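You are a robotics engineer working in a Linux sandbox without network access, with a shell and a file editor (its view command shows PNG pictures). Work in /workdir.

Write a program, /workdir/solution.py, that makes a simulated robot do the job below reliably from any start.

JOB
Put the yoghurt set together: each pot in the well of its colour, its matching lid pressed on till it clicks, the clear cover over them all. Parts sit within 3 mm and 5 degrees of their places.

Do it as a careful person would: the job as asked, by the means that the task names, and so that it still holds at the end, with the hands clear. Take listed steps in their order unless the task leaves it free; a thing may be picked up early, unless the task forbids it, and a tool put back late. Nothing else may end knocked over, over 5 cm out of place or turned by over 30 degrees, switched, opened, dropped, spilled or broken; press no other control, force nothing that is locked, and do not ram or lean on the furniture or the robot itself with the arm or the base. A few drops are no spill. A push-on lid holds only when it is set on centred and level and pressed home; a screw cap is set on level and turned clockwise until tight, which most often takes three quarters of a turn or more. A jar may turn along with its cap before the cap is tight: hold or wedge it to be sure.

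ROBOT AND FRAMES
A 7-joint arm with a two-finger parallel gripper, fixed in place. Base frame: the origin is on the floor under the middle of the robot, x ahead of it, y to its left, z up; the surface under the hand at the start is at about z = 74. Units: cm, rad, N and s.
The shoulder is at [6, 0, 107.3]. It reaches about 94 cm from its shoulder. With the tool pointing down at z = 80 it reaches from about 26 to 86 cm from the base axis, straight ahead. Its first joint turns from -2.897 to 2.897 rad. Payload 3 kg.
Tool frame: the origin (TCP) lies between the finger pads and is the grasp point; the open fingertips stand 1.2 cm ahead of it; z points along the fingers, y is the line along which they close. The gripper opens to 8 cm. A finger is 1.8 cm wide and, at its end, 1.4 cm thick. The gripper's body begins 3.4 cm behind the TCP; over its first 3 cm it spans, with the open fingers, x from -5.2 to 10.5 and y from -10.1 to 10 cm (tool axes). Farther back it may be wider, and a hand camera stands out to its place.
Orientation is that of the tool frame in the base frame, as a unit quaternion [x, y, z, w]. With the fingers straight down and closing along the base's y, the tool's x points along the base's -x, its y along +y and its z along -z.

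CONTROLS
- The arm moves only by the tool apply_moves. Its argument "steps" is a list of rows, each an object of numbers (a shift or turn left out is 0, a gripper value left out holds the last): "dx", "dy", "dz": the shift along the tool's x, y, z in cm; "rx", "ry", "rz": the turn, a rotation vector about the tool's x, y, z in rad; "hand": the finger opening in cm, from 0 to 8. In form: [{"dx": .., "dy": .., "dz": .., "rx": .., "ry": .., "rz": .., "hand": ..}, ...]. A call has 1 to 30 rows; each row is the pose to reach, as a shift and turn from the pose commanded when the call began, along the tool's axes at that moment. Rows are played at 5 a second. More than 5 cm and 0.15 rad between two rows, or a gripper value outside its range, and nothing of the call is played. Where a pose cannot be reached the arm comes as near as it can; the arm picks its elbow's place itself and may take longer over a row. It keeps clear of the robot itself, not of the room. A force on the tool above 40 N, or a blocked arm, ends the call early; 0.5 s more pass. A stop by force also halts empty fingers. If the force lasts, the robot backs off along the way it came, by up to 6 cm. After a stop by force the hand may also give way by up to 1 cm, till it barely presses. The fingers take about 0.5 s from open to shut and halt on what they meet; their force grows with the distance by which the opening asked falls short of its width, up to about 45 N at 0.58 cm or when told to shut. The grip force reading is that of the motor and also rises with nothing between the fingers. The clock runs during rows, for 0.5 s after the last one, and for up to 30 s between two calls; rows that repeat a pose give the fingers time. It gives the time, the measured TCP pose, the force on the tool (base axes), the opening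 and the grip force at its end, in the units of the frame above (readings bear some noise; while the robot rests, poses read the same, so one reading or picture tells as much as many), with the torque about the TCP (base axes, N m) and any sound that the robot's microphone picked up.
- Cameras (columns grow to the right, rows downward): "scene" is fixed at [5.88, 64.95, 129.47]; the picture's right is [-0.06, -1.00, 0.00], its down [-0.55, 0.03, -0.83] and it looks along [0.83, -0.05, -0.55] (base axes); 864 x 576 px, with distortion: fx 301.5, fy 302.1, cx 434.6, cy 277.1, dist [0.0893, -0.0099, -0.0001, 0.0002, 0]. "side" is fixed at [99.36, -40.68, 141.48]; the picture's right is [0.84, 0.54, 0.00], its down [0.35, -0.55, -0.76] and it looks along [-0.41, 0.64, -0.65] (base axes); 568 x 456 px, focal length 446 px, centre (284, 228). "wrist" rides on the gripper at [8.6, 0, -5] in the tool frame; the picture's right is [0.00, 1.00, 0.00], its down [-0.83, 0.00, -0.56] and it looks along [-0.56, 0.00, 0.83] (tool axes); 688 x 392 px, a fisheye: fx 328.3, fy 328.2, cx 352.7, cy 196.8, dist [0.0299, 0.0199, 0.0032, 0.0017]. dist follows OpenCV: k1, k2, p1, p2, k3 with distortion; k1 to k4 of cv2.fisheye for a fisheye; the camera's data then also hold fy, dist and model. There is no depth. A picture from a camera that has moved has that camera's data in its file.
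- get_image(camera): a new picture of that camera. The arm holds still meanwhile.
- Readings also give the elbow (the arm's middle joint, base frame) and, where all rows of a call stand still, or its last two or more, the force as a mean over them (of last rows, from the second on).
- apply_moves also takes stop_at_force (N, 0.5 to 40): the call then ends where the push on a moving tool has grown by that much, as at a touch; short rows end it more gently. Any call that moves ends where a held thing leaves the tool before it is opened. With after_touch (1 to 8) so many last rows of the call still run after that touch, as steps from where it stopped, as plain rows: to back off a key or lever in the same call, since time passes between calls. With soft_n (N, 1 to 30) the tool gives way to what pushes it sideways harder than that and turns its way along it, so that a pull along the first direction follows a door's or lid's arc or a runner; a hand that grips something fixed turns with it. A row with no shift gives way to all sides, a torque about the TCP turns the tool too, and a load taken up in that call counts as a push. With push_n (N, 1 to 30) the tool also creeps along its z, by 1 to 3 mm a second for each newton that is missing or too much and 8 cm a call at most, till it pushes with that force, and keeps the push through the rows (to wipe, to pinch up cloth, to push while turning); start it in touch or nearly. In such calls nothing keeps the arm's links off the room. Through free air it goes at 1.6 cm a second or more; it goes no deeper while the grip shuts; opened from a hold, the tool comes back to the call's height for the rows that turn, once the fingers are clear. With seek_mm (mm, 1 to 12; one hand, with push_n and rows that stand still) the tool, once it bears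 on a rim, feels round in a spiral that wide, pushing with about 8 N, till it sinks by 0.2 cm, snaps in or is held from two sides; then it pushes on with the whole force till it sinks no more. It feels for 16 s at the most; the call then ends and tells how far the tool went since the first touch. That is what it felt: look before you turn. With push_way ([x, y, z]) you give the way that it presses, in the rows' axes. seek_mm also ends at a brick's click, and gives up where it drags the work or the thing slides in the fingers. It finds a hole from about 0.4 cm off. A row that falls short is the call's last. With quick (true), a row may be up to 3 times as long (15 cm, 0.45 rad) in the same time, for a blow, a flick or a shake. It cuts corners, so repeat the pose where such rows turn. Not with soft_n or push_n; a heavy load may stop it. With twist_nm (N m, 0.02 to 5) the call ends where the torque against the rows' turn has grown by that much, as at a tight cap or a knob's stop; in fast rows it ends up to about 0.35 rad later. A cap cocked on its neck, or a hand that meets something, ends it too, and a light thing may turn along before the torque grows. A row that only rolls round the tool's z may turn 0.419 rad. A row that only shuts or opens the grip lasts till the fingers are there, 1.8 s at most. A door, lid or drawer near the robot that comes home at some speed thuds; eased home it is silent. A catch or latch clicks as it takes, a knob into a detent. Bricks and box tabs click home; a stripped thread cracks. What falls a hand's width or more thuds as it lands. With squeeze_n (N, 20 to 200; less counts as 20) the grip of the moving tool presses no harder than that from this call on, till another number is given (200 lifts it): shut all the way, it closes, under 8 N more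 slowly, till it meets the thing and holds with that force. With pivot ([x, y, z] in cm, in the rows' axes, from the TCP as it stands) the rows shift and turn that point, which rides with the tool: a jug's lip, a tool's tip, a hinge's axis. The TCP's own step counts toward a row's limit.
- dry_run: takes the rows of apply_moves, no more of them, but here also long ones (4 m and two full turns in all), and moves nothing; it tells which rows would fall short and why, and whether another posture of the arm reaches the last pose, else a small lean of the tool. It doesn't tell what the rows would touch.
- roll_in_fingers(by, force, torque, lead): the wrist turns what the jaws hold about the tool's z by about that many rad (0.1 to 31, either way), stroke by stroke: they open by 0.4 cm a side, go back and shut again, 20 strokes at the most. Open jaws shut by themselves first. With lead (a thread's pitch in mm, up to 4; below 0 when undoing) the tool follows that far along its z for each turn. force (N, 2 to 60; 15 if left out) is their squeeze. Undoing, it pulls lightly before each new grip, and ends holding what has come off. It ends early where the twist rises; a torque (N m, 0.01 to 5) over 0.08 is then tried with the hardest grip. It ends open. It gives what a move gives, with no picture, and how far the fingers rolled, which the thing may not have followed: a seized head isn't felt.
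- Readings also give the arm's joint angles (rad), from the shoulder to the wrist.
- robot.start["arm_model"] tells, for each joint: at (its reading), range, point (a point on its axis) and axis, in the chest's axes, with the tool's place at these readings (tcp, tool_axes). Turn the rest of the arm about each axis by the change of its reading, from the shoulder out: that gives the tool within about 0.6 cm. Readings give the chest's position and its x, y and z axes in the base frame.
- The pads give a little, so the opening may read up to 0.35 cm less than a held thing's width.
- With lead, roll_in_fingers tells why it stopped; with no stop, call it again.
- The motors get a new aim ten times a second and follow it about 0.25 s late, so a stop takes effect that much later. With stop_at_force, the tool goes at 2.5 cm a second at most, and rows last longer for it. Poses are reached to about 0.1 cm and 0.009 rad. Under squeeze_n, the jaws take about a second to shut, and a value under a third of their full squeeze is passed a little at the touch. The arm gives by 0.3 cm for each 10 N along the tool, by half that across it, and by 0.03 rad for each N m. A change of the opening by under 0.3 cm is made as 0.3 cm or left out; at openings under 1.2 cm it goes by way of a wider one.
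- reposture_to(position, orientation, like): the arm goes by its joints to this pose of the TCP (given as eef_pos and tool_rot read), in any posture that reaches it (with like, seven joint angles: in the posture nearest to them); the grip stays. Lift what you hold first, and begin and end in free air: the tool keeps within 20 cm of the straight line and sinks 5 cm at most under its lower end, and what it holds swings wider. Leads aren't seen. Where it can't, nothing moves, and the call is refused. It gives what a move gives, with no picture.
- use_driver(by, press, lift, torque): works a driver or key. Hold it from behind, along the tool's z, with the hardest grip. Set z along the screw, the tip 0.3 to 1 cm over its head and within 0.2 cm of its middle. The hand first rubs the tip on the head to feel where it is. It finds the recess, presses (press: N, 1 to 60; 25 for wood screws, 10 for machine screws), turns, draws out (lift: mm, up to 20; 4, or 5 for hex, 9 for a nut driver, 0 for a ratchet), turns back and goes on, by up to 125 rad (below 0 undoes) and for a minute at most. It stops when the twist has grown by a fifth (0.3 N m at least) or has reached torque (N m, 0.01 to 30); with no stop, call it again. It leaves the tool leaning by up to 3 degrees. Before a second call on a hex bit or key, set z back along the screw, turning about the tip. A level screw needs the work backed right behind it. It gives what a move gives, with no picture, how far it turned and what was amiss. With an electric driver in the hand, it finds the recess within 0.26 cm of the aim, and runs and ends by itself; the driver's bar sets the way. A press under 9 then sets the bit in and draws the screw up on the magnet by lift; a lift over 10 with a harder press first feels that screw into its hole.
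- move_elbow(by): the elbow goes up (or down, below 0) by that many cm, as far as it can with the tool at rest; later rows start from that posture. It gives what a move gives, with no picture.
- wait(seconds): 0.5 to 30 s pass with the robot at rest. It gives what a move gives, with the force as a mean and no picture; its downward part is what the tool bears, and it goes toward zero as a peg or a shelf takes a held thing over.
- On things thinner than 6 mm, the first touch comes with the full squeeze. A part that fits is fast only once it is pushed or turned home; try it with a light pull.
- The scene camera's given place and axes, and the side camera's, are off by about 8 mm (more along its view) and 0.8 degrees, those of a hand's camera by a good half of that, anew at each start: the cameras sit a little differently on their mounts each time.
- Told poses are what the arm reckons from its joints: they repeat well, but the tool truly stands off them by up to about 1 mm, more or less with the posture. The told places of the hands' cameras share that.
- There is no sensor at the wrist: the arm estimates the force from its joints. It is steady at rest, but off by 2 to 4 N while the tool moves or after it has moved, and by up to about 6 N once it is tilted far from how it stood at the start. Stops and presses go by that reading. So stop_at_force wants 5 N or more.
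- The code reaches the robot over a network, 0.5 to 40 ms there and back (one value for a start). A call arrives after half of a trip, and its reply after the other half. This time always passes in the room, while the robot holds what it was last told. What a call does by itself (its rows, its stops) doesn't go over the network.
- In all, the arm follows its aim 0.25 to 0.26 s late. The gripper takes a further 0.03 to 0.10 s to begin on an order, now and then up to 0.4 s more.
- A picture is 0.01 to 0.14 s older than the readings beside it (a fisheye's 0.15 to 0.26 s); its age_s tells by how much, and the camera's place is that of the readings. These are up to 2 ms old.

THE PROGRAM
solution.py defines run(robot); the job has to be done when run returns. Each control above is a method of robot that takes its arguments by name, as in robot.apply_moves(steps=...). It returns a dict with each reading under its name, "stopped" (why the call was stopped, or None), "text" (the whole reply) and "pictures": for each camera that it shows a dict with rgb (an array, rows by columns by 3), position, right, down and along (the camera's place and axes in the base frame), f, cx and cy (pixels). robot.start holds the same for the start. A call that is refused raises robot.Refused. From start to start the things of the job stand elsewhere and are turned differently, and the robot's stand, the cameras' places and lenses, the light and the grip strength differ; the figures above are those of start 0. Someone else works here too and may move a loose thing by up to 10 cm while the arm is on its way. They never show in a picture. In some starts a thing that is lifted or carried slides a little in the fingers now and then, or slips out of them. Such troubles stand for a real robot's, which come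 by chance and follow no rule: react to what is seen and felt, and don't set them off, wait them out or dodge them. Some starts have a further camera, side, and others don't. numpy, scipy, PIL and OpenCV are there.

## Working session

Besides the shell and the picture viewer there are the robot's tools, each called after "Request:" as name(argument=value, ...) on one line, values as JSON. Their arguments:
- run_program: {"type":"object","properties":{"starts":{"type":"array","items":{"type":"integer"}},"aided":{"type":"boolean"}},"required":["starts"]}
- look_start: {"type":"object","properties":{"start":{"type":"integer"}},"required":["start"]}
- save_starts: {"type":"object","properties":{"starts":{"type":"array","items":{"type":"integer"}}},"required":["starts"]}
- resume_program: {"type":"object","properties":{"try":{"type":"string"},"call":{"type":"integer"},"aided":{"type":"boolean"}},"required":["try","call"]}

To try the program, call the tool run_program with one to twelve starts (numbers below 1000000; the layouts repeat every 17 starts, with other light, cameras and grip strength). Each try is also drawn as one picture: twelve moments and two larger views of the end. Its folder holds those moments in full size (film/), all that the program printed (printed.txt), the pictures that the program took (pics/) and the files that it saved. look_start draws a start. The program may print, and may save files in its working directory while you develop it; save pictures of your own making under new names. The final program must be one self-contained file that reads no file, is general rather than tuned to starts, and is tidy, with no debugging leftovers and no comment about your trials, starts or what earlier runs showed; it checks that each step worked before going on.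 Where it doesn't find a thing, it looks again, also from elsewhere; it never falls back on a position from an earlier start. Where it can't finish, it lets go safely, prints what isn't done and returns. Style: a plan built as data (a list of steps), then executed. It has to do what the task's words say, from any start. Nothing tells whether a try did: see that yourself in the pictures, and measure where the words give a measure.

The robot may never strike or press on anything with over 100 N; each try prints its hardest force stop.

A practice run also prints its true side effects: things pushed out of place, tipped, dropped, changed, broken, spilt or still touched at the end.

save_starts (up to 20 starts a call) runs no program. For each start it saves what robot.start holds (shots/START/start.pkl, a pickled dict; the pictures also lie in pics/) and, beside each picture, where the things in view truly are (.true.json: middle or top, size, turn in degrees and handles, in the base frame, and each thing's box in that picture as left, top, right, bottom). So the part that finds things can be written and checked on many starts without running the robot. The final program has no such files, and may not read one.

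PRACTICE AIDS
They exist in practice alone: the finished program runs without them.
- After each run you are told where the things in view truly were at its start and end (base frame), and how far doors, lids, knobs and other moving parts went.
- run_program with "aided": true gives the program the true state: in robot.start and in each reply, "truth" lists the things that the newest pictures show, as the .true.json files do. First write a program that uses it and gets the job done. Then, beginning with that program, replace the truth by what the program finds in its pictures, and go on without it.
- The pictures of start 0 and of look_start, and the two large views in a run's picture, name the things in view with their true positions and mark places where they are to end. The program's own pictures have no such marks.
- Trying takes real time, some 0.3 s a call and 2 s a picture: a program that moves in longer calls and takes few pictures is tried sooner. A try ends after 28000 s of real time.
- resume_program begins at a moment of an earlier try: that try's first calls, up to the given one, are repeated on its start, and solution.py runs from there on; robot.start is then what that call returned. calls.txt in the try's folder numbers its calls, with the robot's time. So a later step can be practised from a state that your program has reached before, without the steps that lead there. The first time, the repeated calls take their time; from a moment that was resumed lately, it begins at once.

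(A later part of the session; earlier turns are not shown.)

View /workdir/v/scene_a.png

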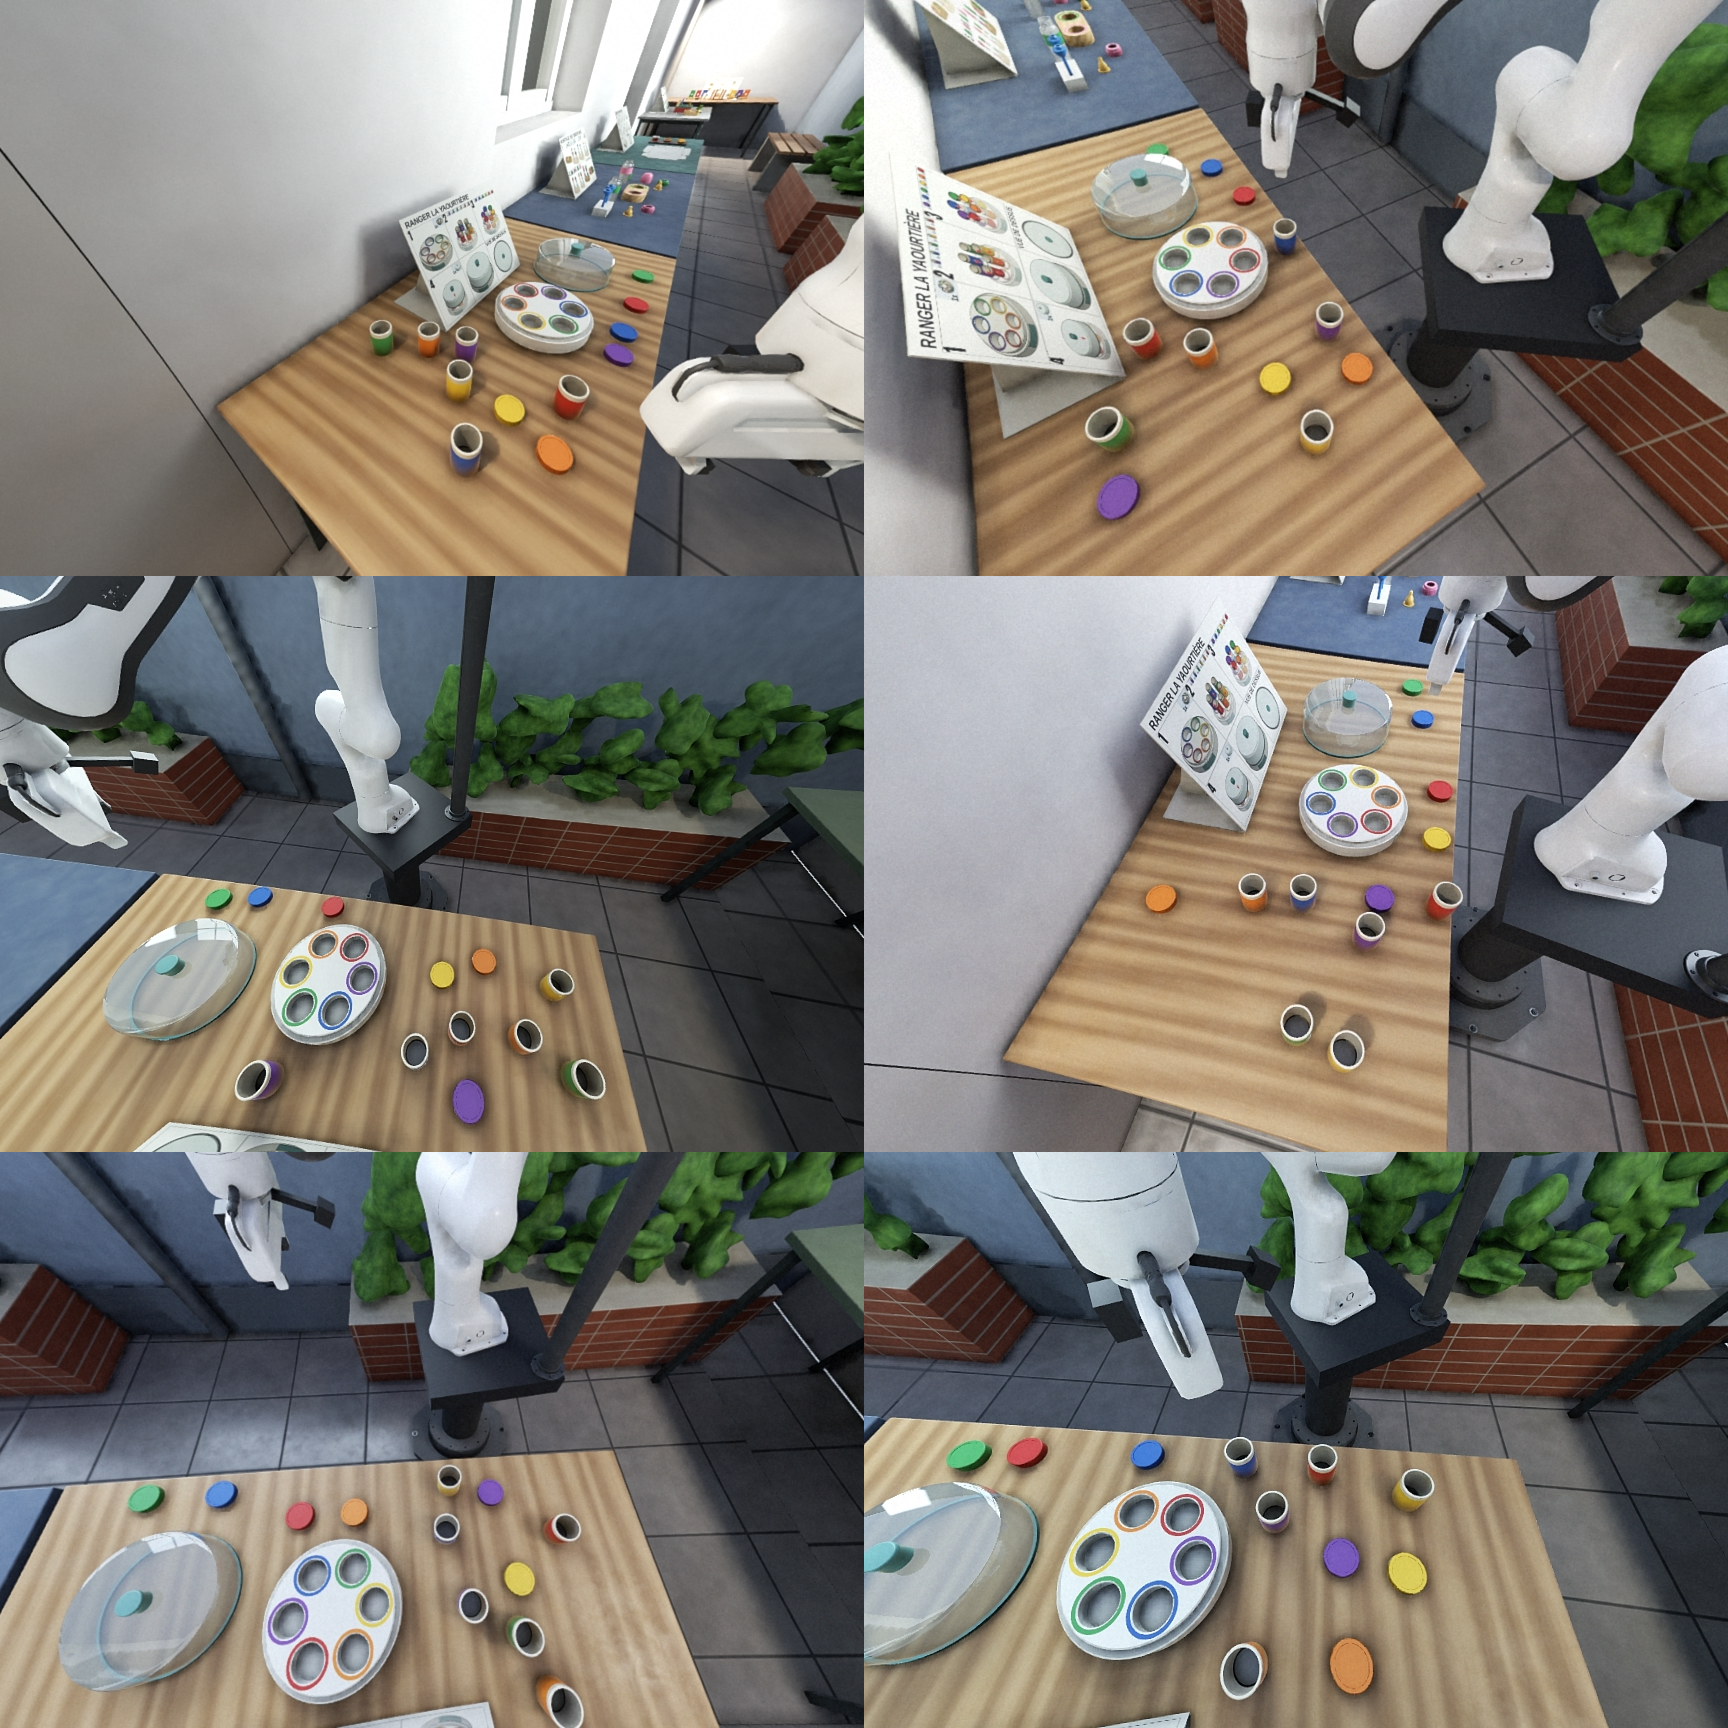

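View /workdir/v/s0.png

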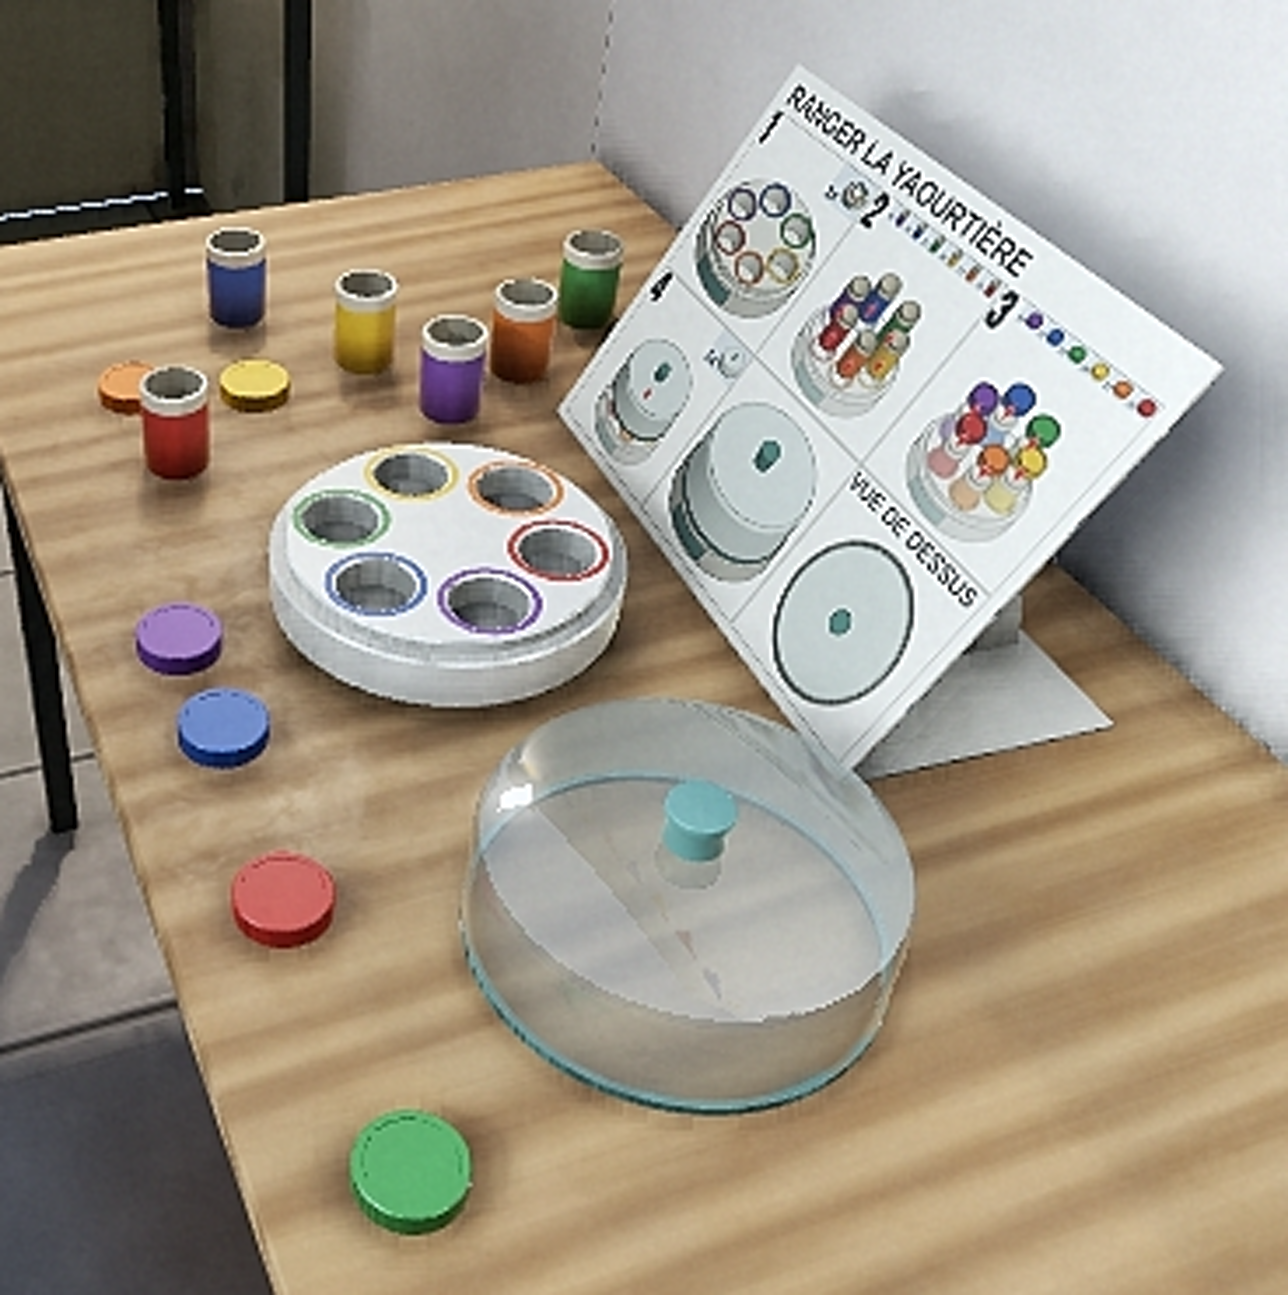

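View /workdir/v/scene_b.png

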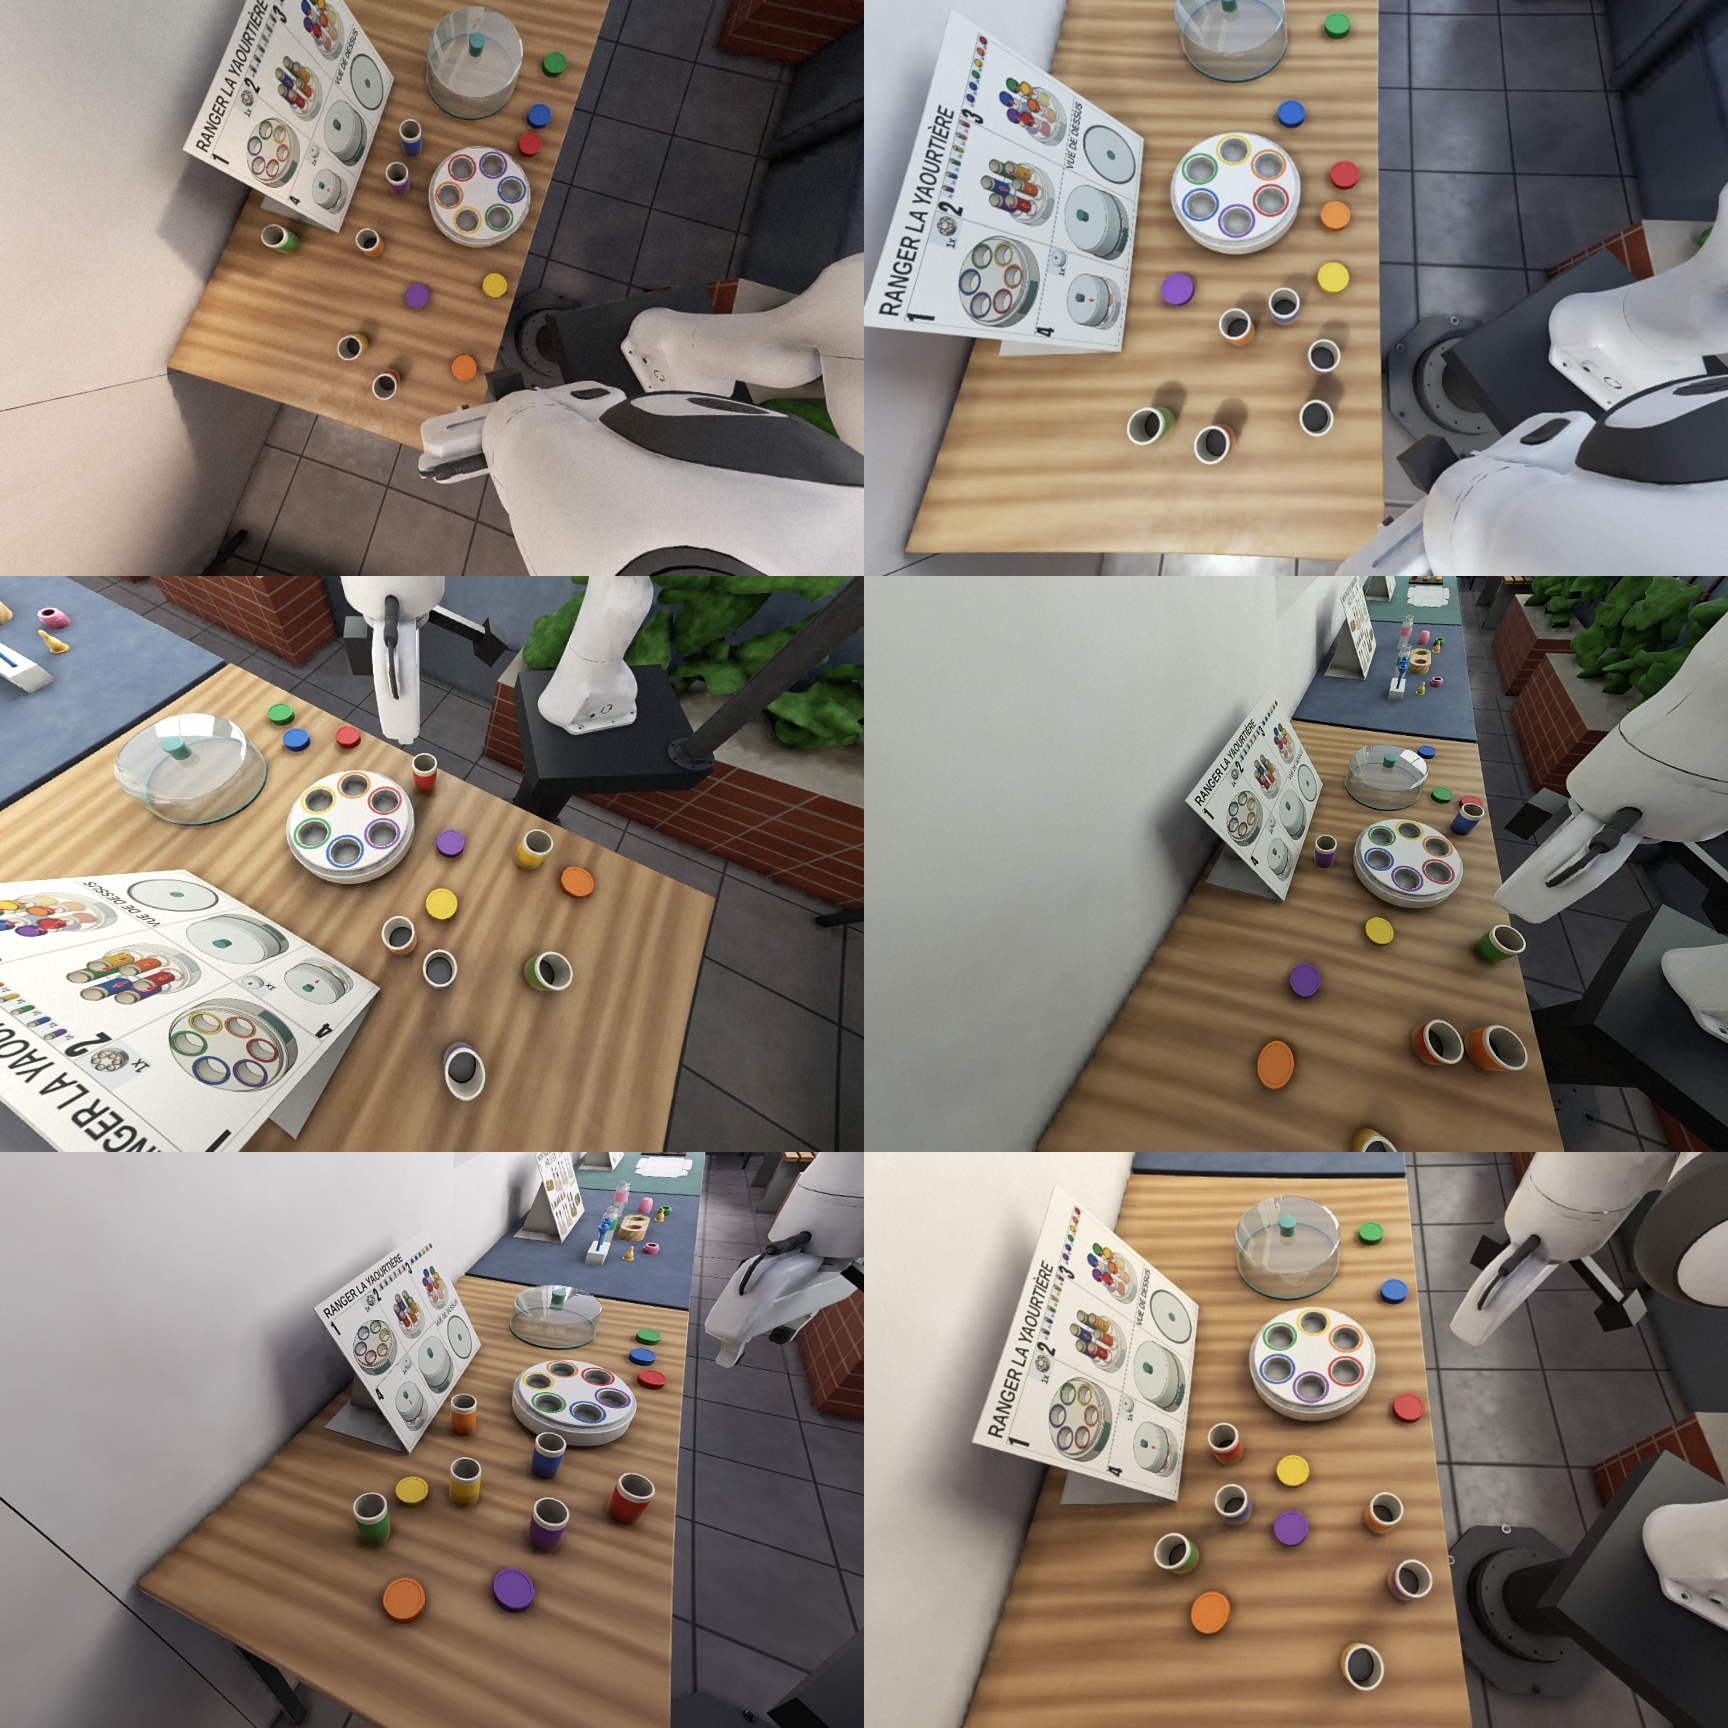

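View /workdir/v/scene_c.png

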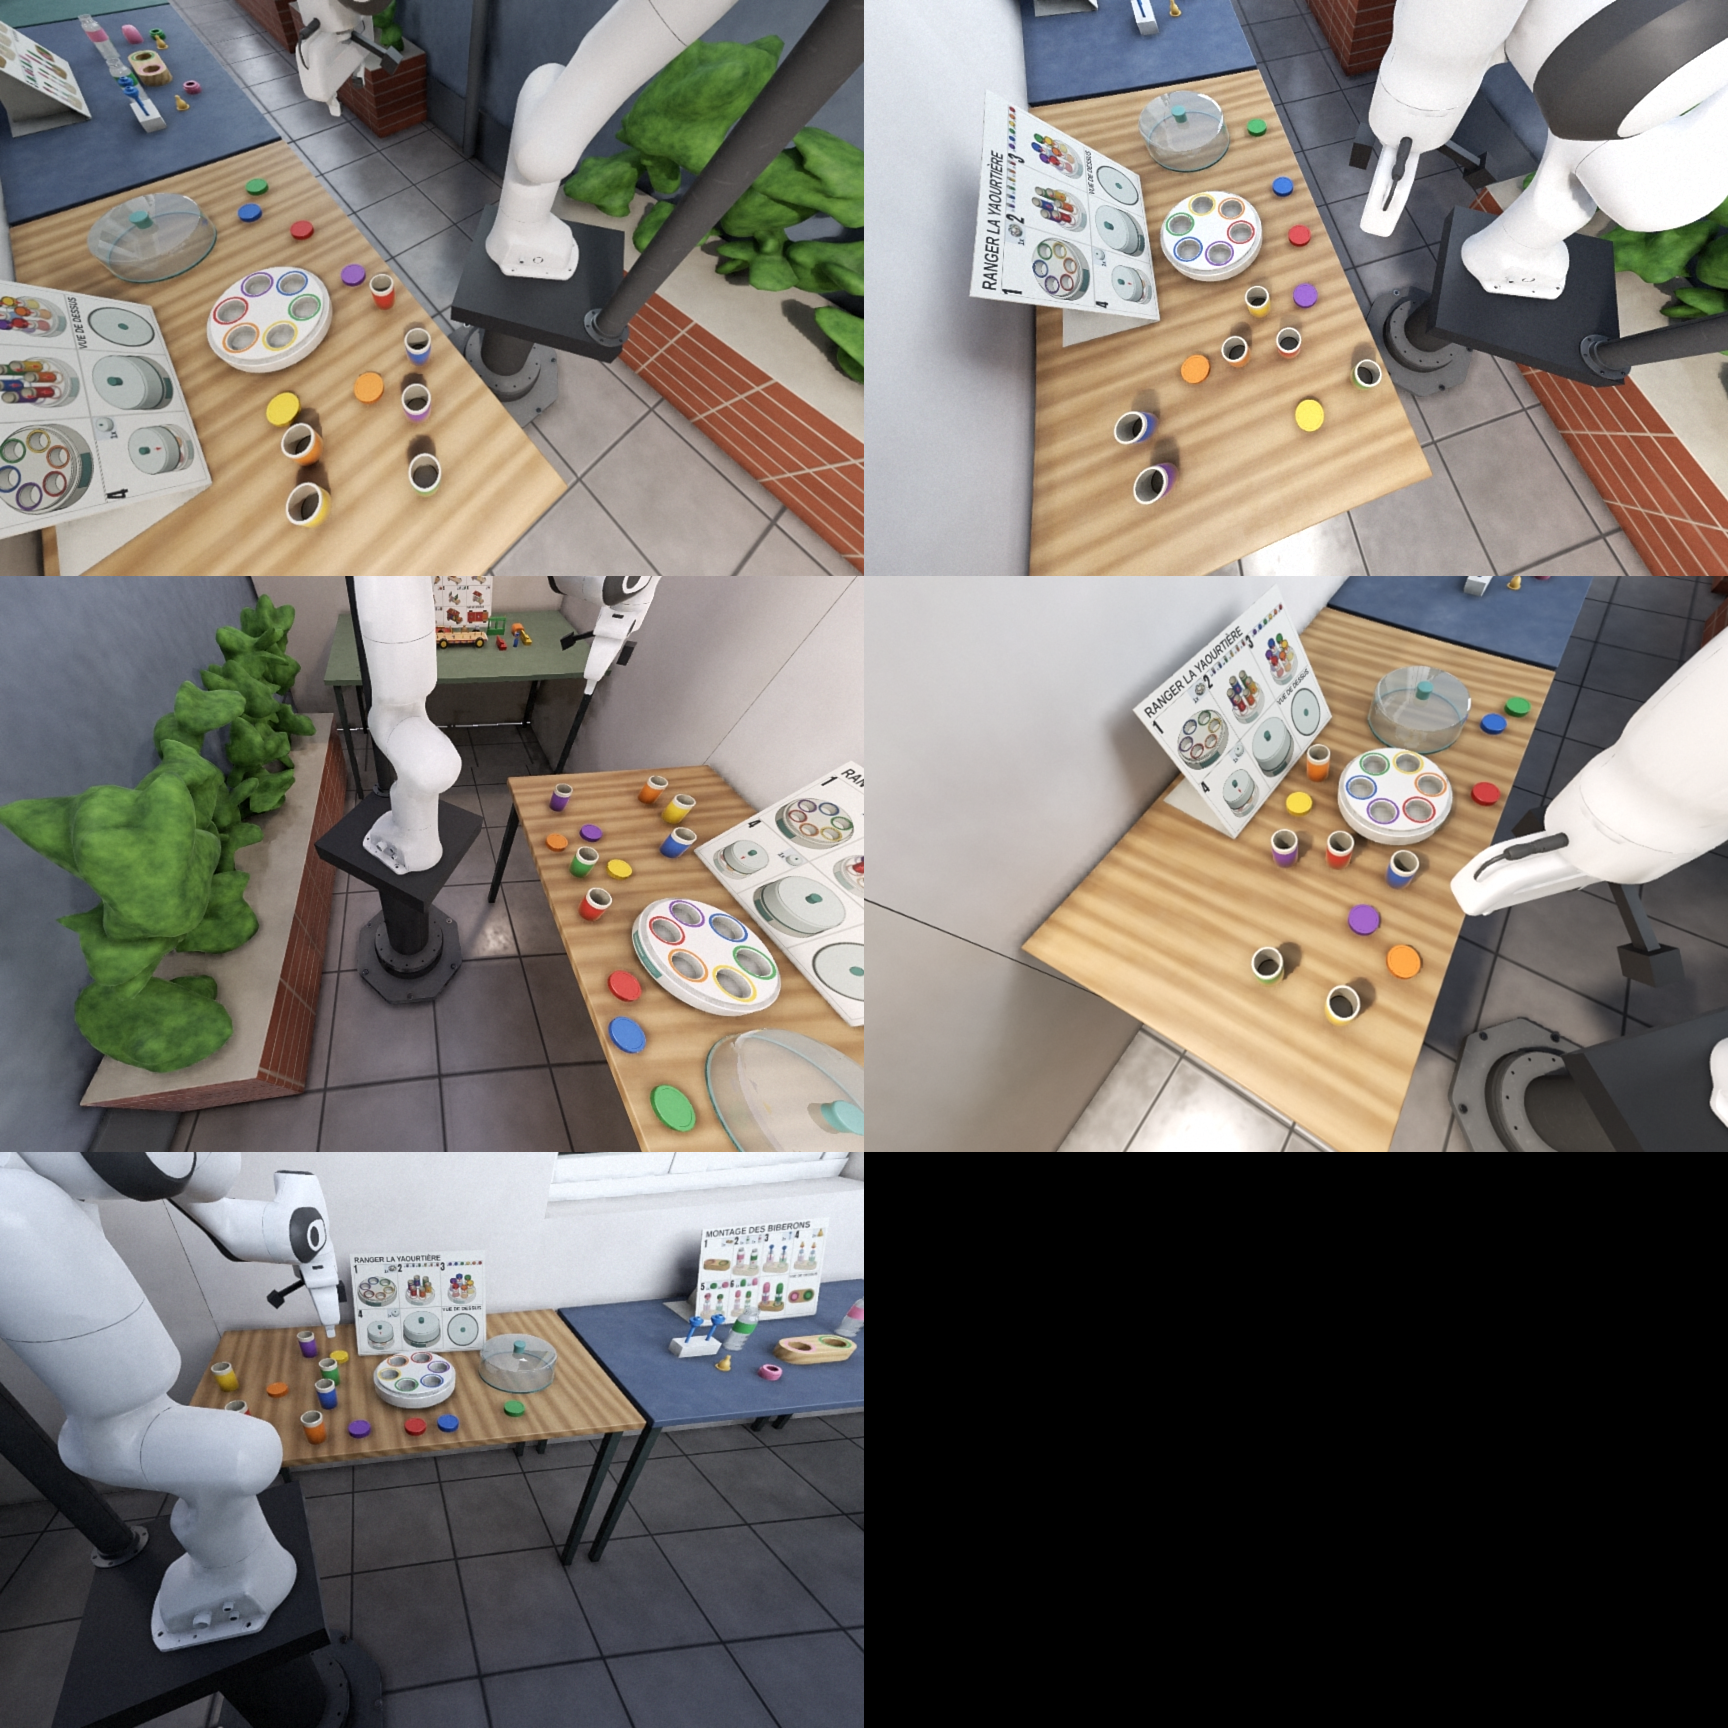

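Request:
look_start(start=8)

```text
clock: 0.0
eef_pos: [43.31, 31.25, 101.27]
tool_rot: [0.0, 1.0, 0.0, 0.0]
force: [0.0, 0.0, 0.0]
wrist_torque: [0.0, 0.0, 0.0]
grip_width: 8.0
grip_force: 0.1
joint angles: [0.698, -0.108, 0.0, 2.356, 0.0, 0.894, 0.698]
elbow: [9.72, 3.1, 139.59]
chest position: [-0.01, 0.01, 107.3]
chest axes: [[1.0, -0.0001, 0.0], [0.0001, 1.0, 0.0], [0.0, 0.0, 1.0]]
pictures: runs/002_start8/pics/000_scene.png, runs/002_start8/pics/000_wrist.png, runs/002_start8/pics/000_side.png
```

View /workdir/runs/002_start8/pics/000_wrist.png

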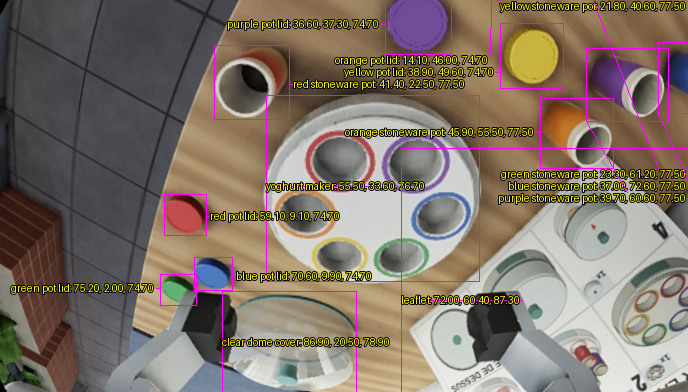

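```bash
cd /workdir; python3 -c "
import cv2,numpy as np
ims=[cv2.imread(f'shots/{s}/pics/000_wrist.png') for s in range(17)]
print([i.shape for i in ims])
ims=[cv2.resize(i,(688,392)) for i in ims]
cv2.imwrite('v/wrist_a.png',np.vstack([np.hstack(ims[i:i+3]) for i in (0,3,6,9)]))
"
for s in $(seq 0 16); do cat shots/$s/pics/000_wrist.json; echo; done
```

```text
[(392, 688, 3), (392, 688, 3), (392, 688, 3), (392, 688, 3), (392, 688, 3), (392, 688, 3), (392, 688, 3), (392, 688, 3), (392, 688, 3), (392, 688, 3), (392, 688, 3), (392, 688, 3), (392, 688, 3), (392, 688, 3), (392, 688, 3), (392, 688, 3), (392, 688, 3)]
{"position": [9.39, 36.43, 106.15], "right": [-0.0036, 1.0, -0.0001], "down": [0.8274, 0.003, 0.5616], "along": [0.5616, 0.0019, -0.8274], "f": 328.3, "cx": 352.7, "cy": 196.8, "fy": 328.2, "dist": [0.0299, 0.0199, 0.0032, 0.0017], "model": "fisheye", "age_s": 0.2}
{"position": [38.93, 9.44, 110.17], "right": [-0.0036, 1.0, -0.0007], "down": [0.8264, 0.0034, 0.5632], "along": [0.5632, 0.0014, -0.8264], "f": 328.3, "cx": 352.7, "cy": 196.8, "fy": 328.2, "dist": [0.0299, 0.0199, 0.0032, 0.0017], "model": "fisheye", "age_s": 0.227}
{"position": [46.24, 5.17, 114.63], "right": [-0.0018, 1.0, -0.0026], "down": [0.8289, 0.0029, 0.5594], "along": [0.5594, -0.0012, -0.8289], "f": 328.3, "cx": 352.7, "cy": 196.8, "fy": 328.2, "dist": [0.0299, 0.0199, 0.0032, 0.0017], "model": "fisheye", "age_s": 0.228}
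{"position": [34.15, -3.41, 109.11], "right": [-0.0014, 1.0, 0.0006], "down": [0.8273, 0.0009, 0.5617], "along": [0.5617, 0.0013, -0.8273], "f": 328.3, "cx": 352.7, "cy": 196.8, "fy": 328.2, "dist": [0.0299, 0.0199, 0.0032, 0.0017], "model": "fisheye", "age_s": 0.216}
{"position": [30.79, 11.2, 112.27], "right": [-0.0005, 1.0, 0.0007], "down": [0.8274, 0.0001, 0.5617], "along": [0.5617, 0.0009, -0.8274], "f": 328.3, "cx": 352.7, "cy": 196.8, "fy": 328.2, "dist": [0.0299, 0.0199, 0.0032, 0.0017], "model": "fisheye", "age_s": 0.158}
{"position": [32.47, 35.92, 109.36], "right": [0.0005, 1.0, -0.0014], "down": [0.8269, 0.0004, 0.5624], "along": [0.5624, -0.0014, -0.8269], "f": 328.3, "cx": 352.7, "cy": 196.8, "fy": 328.2, "dist": [0.0299, 0.0199, 0.0032, 0.0017], "model": "fisheye", "age_s": 0.223}
{"position": [1.09, 43.68, 109.35], "right": [0.0005, 1.0, 0.0016], "down": [0.8259, -0.0013, 0.5637], "along": [0.5637, 0.0011, -0.8259], "f": 328.3, "cx": 352.7, "cy": 196.8, "fy": 328.2, "dist": [0.0299, 0.0199, 0.0032, 0.0017], "model": "fisheye", "age_s": 0.2}
{"position": [1.79, 43.09, 110.54], "right": [0.0004, 1.0, 0.0012], "down": [0.8263, -0.001, 0.5632], "along": [0.5632, 0.0008, -0.8263], "f": 328.3, "cx": 352.7, "cy": 196.8, "fy": 328.2, "dist": [0.0299, 0.0199, 0.0032, 0.0017], "model": "fisheye", "age_s": 0.185}
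{"position": [34.67, 31.1, 106.33], "right": [0.0001, 1.0, 0.0008], "down": [0.8274, -0.0006, 0.5617], "along": [0.5617, 0.0006, -0.8274], "f": 328.3, "cx": 352.7, "cy": 196.8, "fy": 328.2, "dist": [0.0299, 0.0199, 0.0032, 0.0017], "model": "fisheye", "age_s": 0.172}
{"position": [29.05, 32.72, 108.66], "right": [-0.0006, 1.0, -0.0014], "down": [0.8274, 0.0014, 0.5616], "along": [0.5616, -0.0008, -0.8274], "f": 328.3, "cx": 352.7, "cy": 196.8, "fy": 328.2, "dist": [0.0299, 0.0199, 0.0032, 0.0017], "model": "fisheye", "age_s": 0.21}
{"position": [32.67, 10.28, 108.28], "right": [0.0006, 1.0, -0.0006], "down": [0.8272, -0.0001, 0.5619], "along": [0.5619, -0.0008, -0.8272], "f": 328.3, "cx": 352.7, "cy": 196.8, "fy": 328.2, "dist": [0.0299, 0.0199, 0.0032, 0.0017], "model": "fisheye", "age_s": 0.196}
{"position": [38.85, 9.59, 109.86], "right": [0.0003, 1.0, 0.0006], "down": [0.8279, -0.0005, 0.5609], "along": [0.5609, 0.0003, -0.8279], "f": 328.3, "cx": 352.7, "cy": 196.8, "fy": 328.2, "dist": [0.0299, 0.0199, 0.0032, 0.0017], "model": "fisheye", "age_s": 0.231}
{"position": [33.09, 5.12, 114.59], "right": [-0.0014, 1.0, 0.0004], "down": [0.8277, 0.0008, 0.5613], "along": [0.5613, 0.0012, -0.8277], "f": 328.3, "cx": 352.7, "cy": 196.8, "fy": 328.2, "dist": [0.0299, 0.0199, 0.0032, 0.0017], "model": "fisheye", "age_s": 0.212}
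{"position": [28.77, 19.17, 114.74], "right": [0.0003, 1.0, -0.001], "down": [0.8276, 0.0002, 0.5612], "along": [0.5612, -0.0009, -0.8276], "f": 328.3, "cx": 352.7, "cy": 196.8, "fy": 328.2, "dist": [0.0299, 0.0199, 0.0032, 0.0017], "model": "fisheye", "age_s": 0.22}
{"position": [21.24, 46.45, 112.06], "right": [0.0, 1.0, 0.0005], "down": [0.8263, -0.0003, 0.5633], "along": [0.5633, 0.0004, -0.8263], "f": 328.3, "cx": 352.7, "cy": 196.8, "fy": 328.2, "dist": [0.0299, 0.0199, 0.0032, 0.0017], "model": "fisheye", "age_s": 0.221}
{"position": [24.78, 36.63, 111.54], "right": [-0.0019, 1.0, -0.0004], "down": [0.827, 0.0018, 0.5622], "along": [0.5622, 0.0007, -0.827], "f": 328.3, "cx": 352.7, "cy": 196.8, "fy": 328.2, "dist": [0.0299, 0.0199, 0.0032, 0.0017], "model": "fisheye", "age_s": 0.25}
{"position": [22.28, 42.37, 105.61], "right": [-0.0014, 1.0, 0.0015], "down": [0.8267, 0.0003, 0.5626], "along": [0.5626, 0.0021, -0.8267], "f": 328.3, "cx": 352.7, "cy": 196.8, "fy": 328.2, "dist": [0.0299, 0.0199, 0.0032, 0.0017], "model": "fisheye", "age_s": 0.225}
```

View /workdir/v/wrist_a.png

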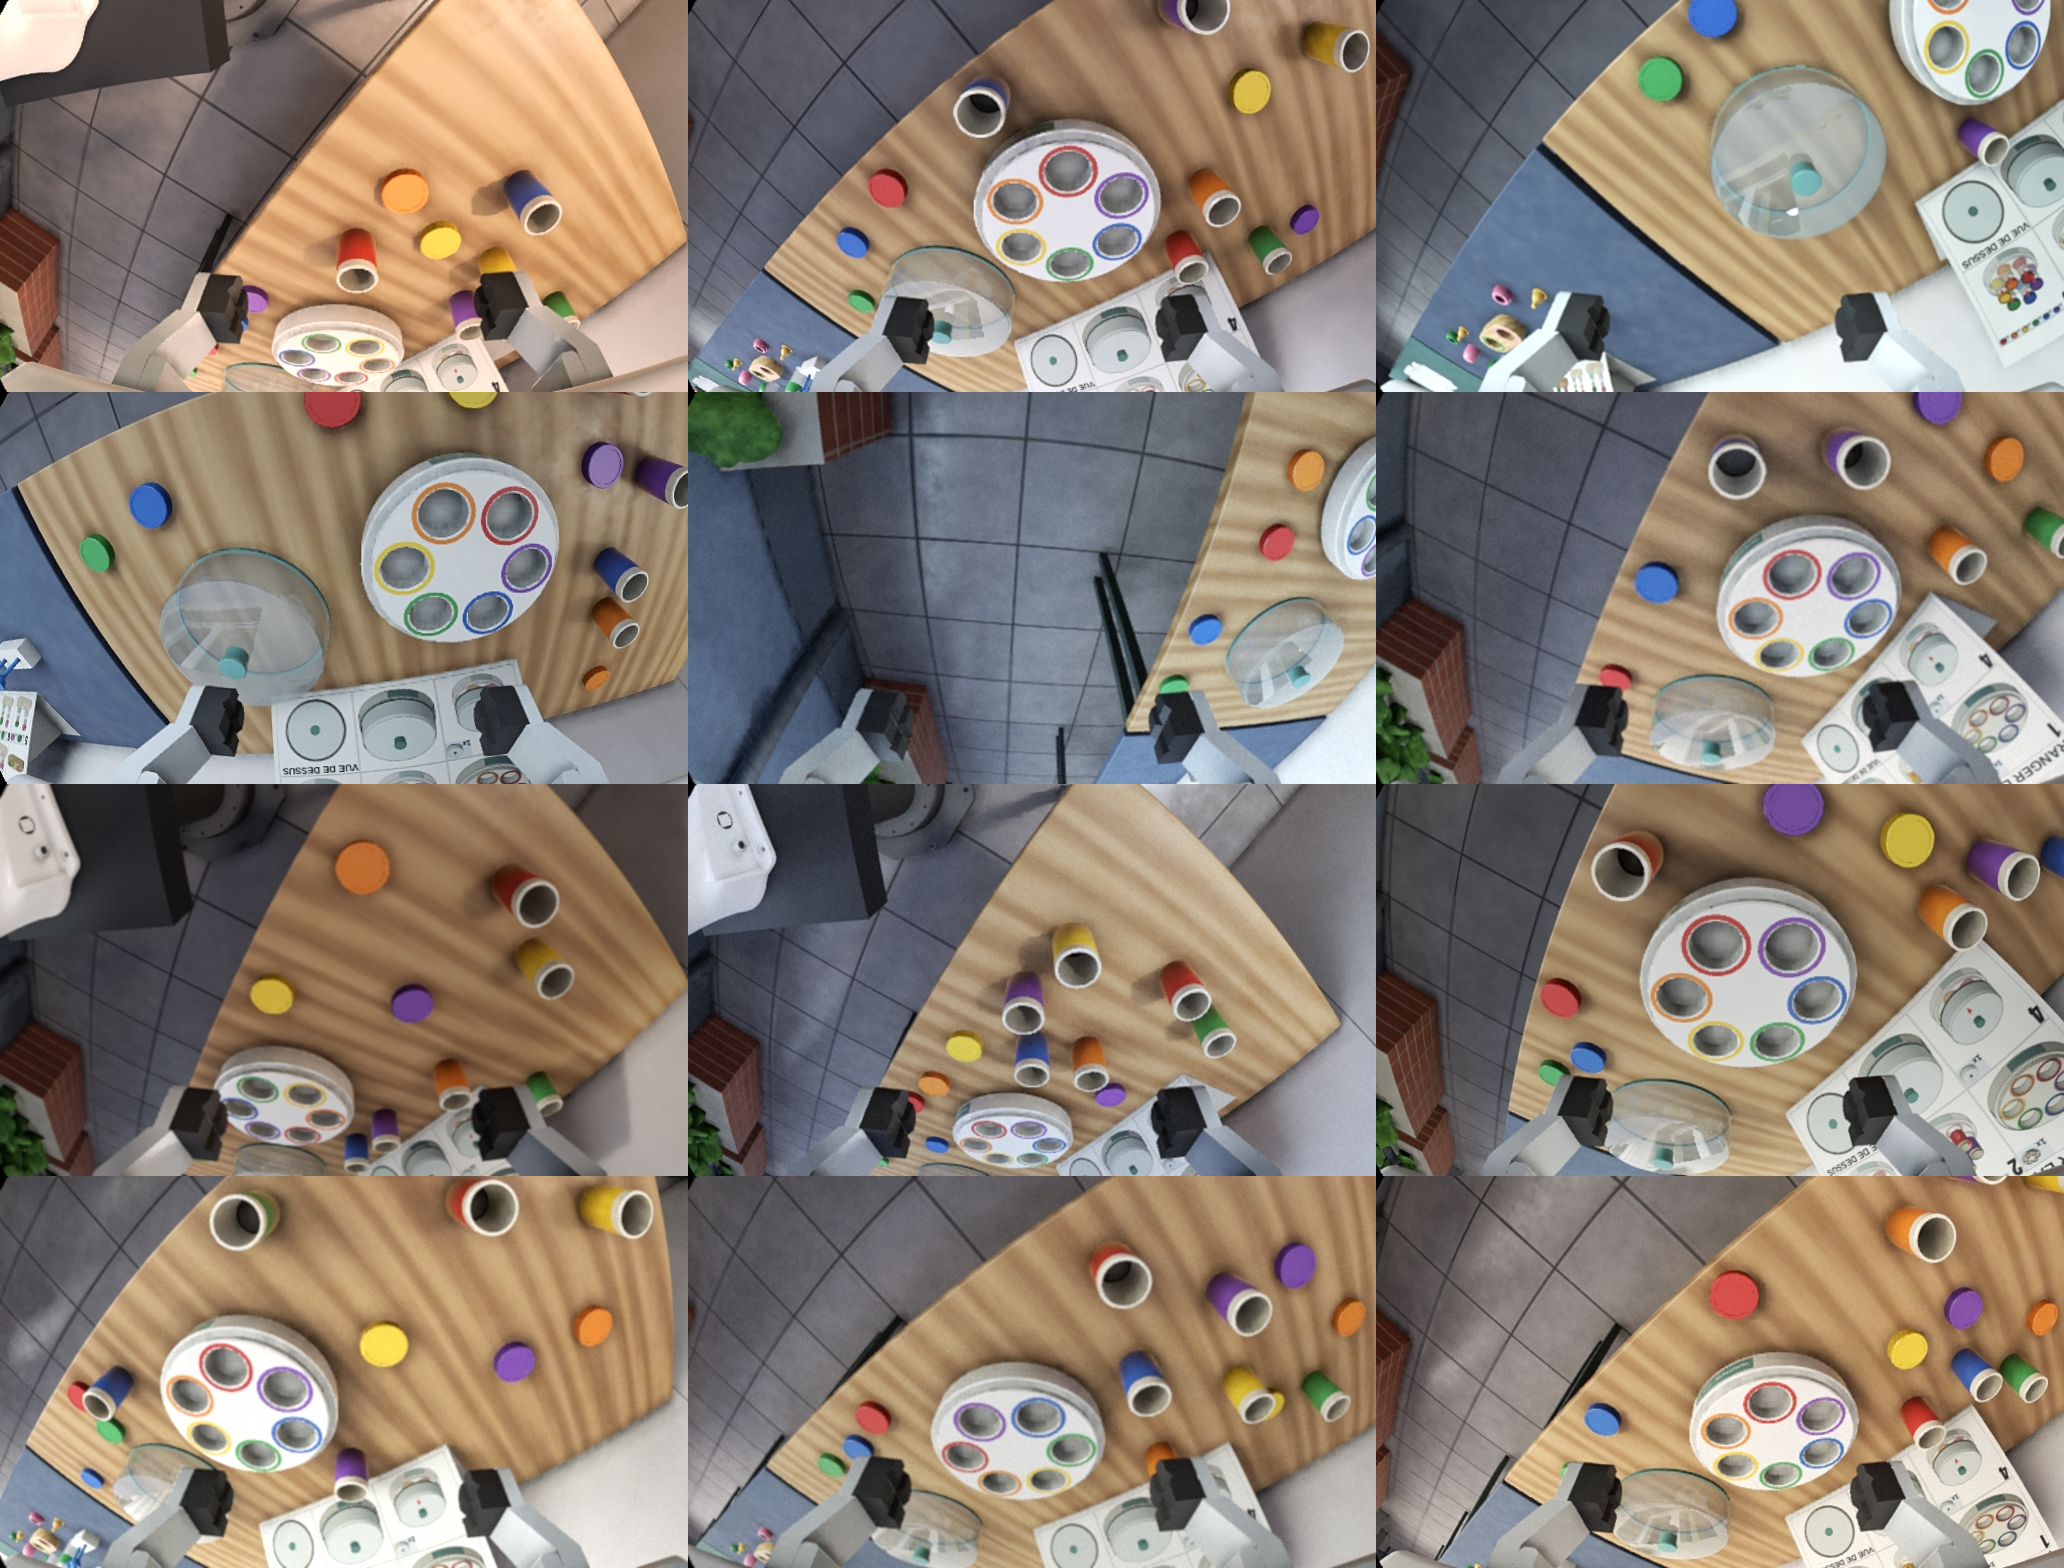

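```bash
cd /workdir; python3 -c "
import cv2,numpy as np
ims=[cv2.imread(f'shots/{s}/pics/000_side.png') for s in range(17)]
print([i.shape for i in ims])
ims=[cv2.resize(i,(568,456)) for i in ims]
cv2.imwrite('v/side_a.png',np.vstack([np.hstack(ims[i:i+3]) for i in (1,4,7,10)]))
"

```

```text
[(456, 568, 3), (456, 568, 3), (456, 568, 3), (456, 568, 3), (456, 568, 3), (456, 568, 3), (456, 568, 3), (456, 568, 3), (456, 568, 3), (456, 568, 3), (456, 568, 3), (456, 568, 3), (456, 568, 3), (456, 568, 3), (456, 568, 3), (456, 568, 3), (456, 568, 3)]
```

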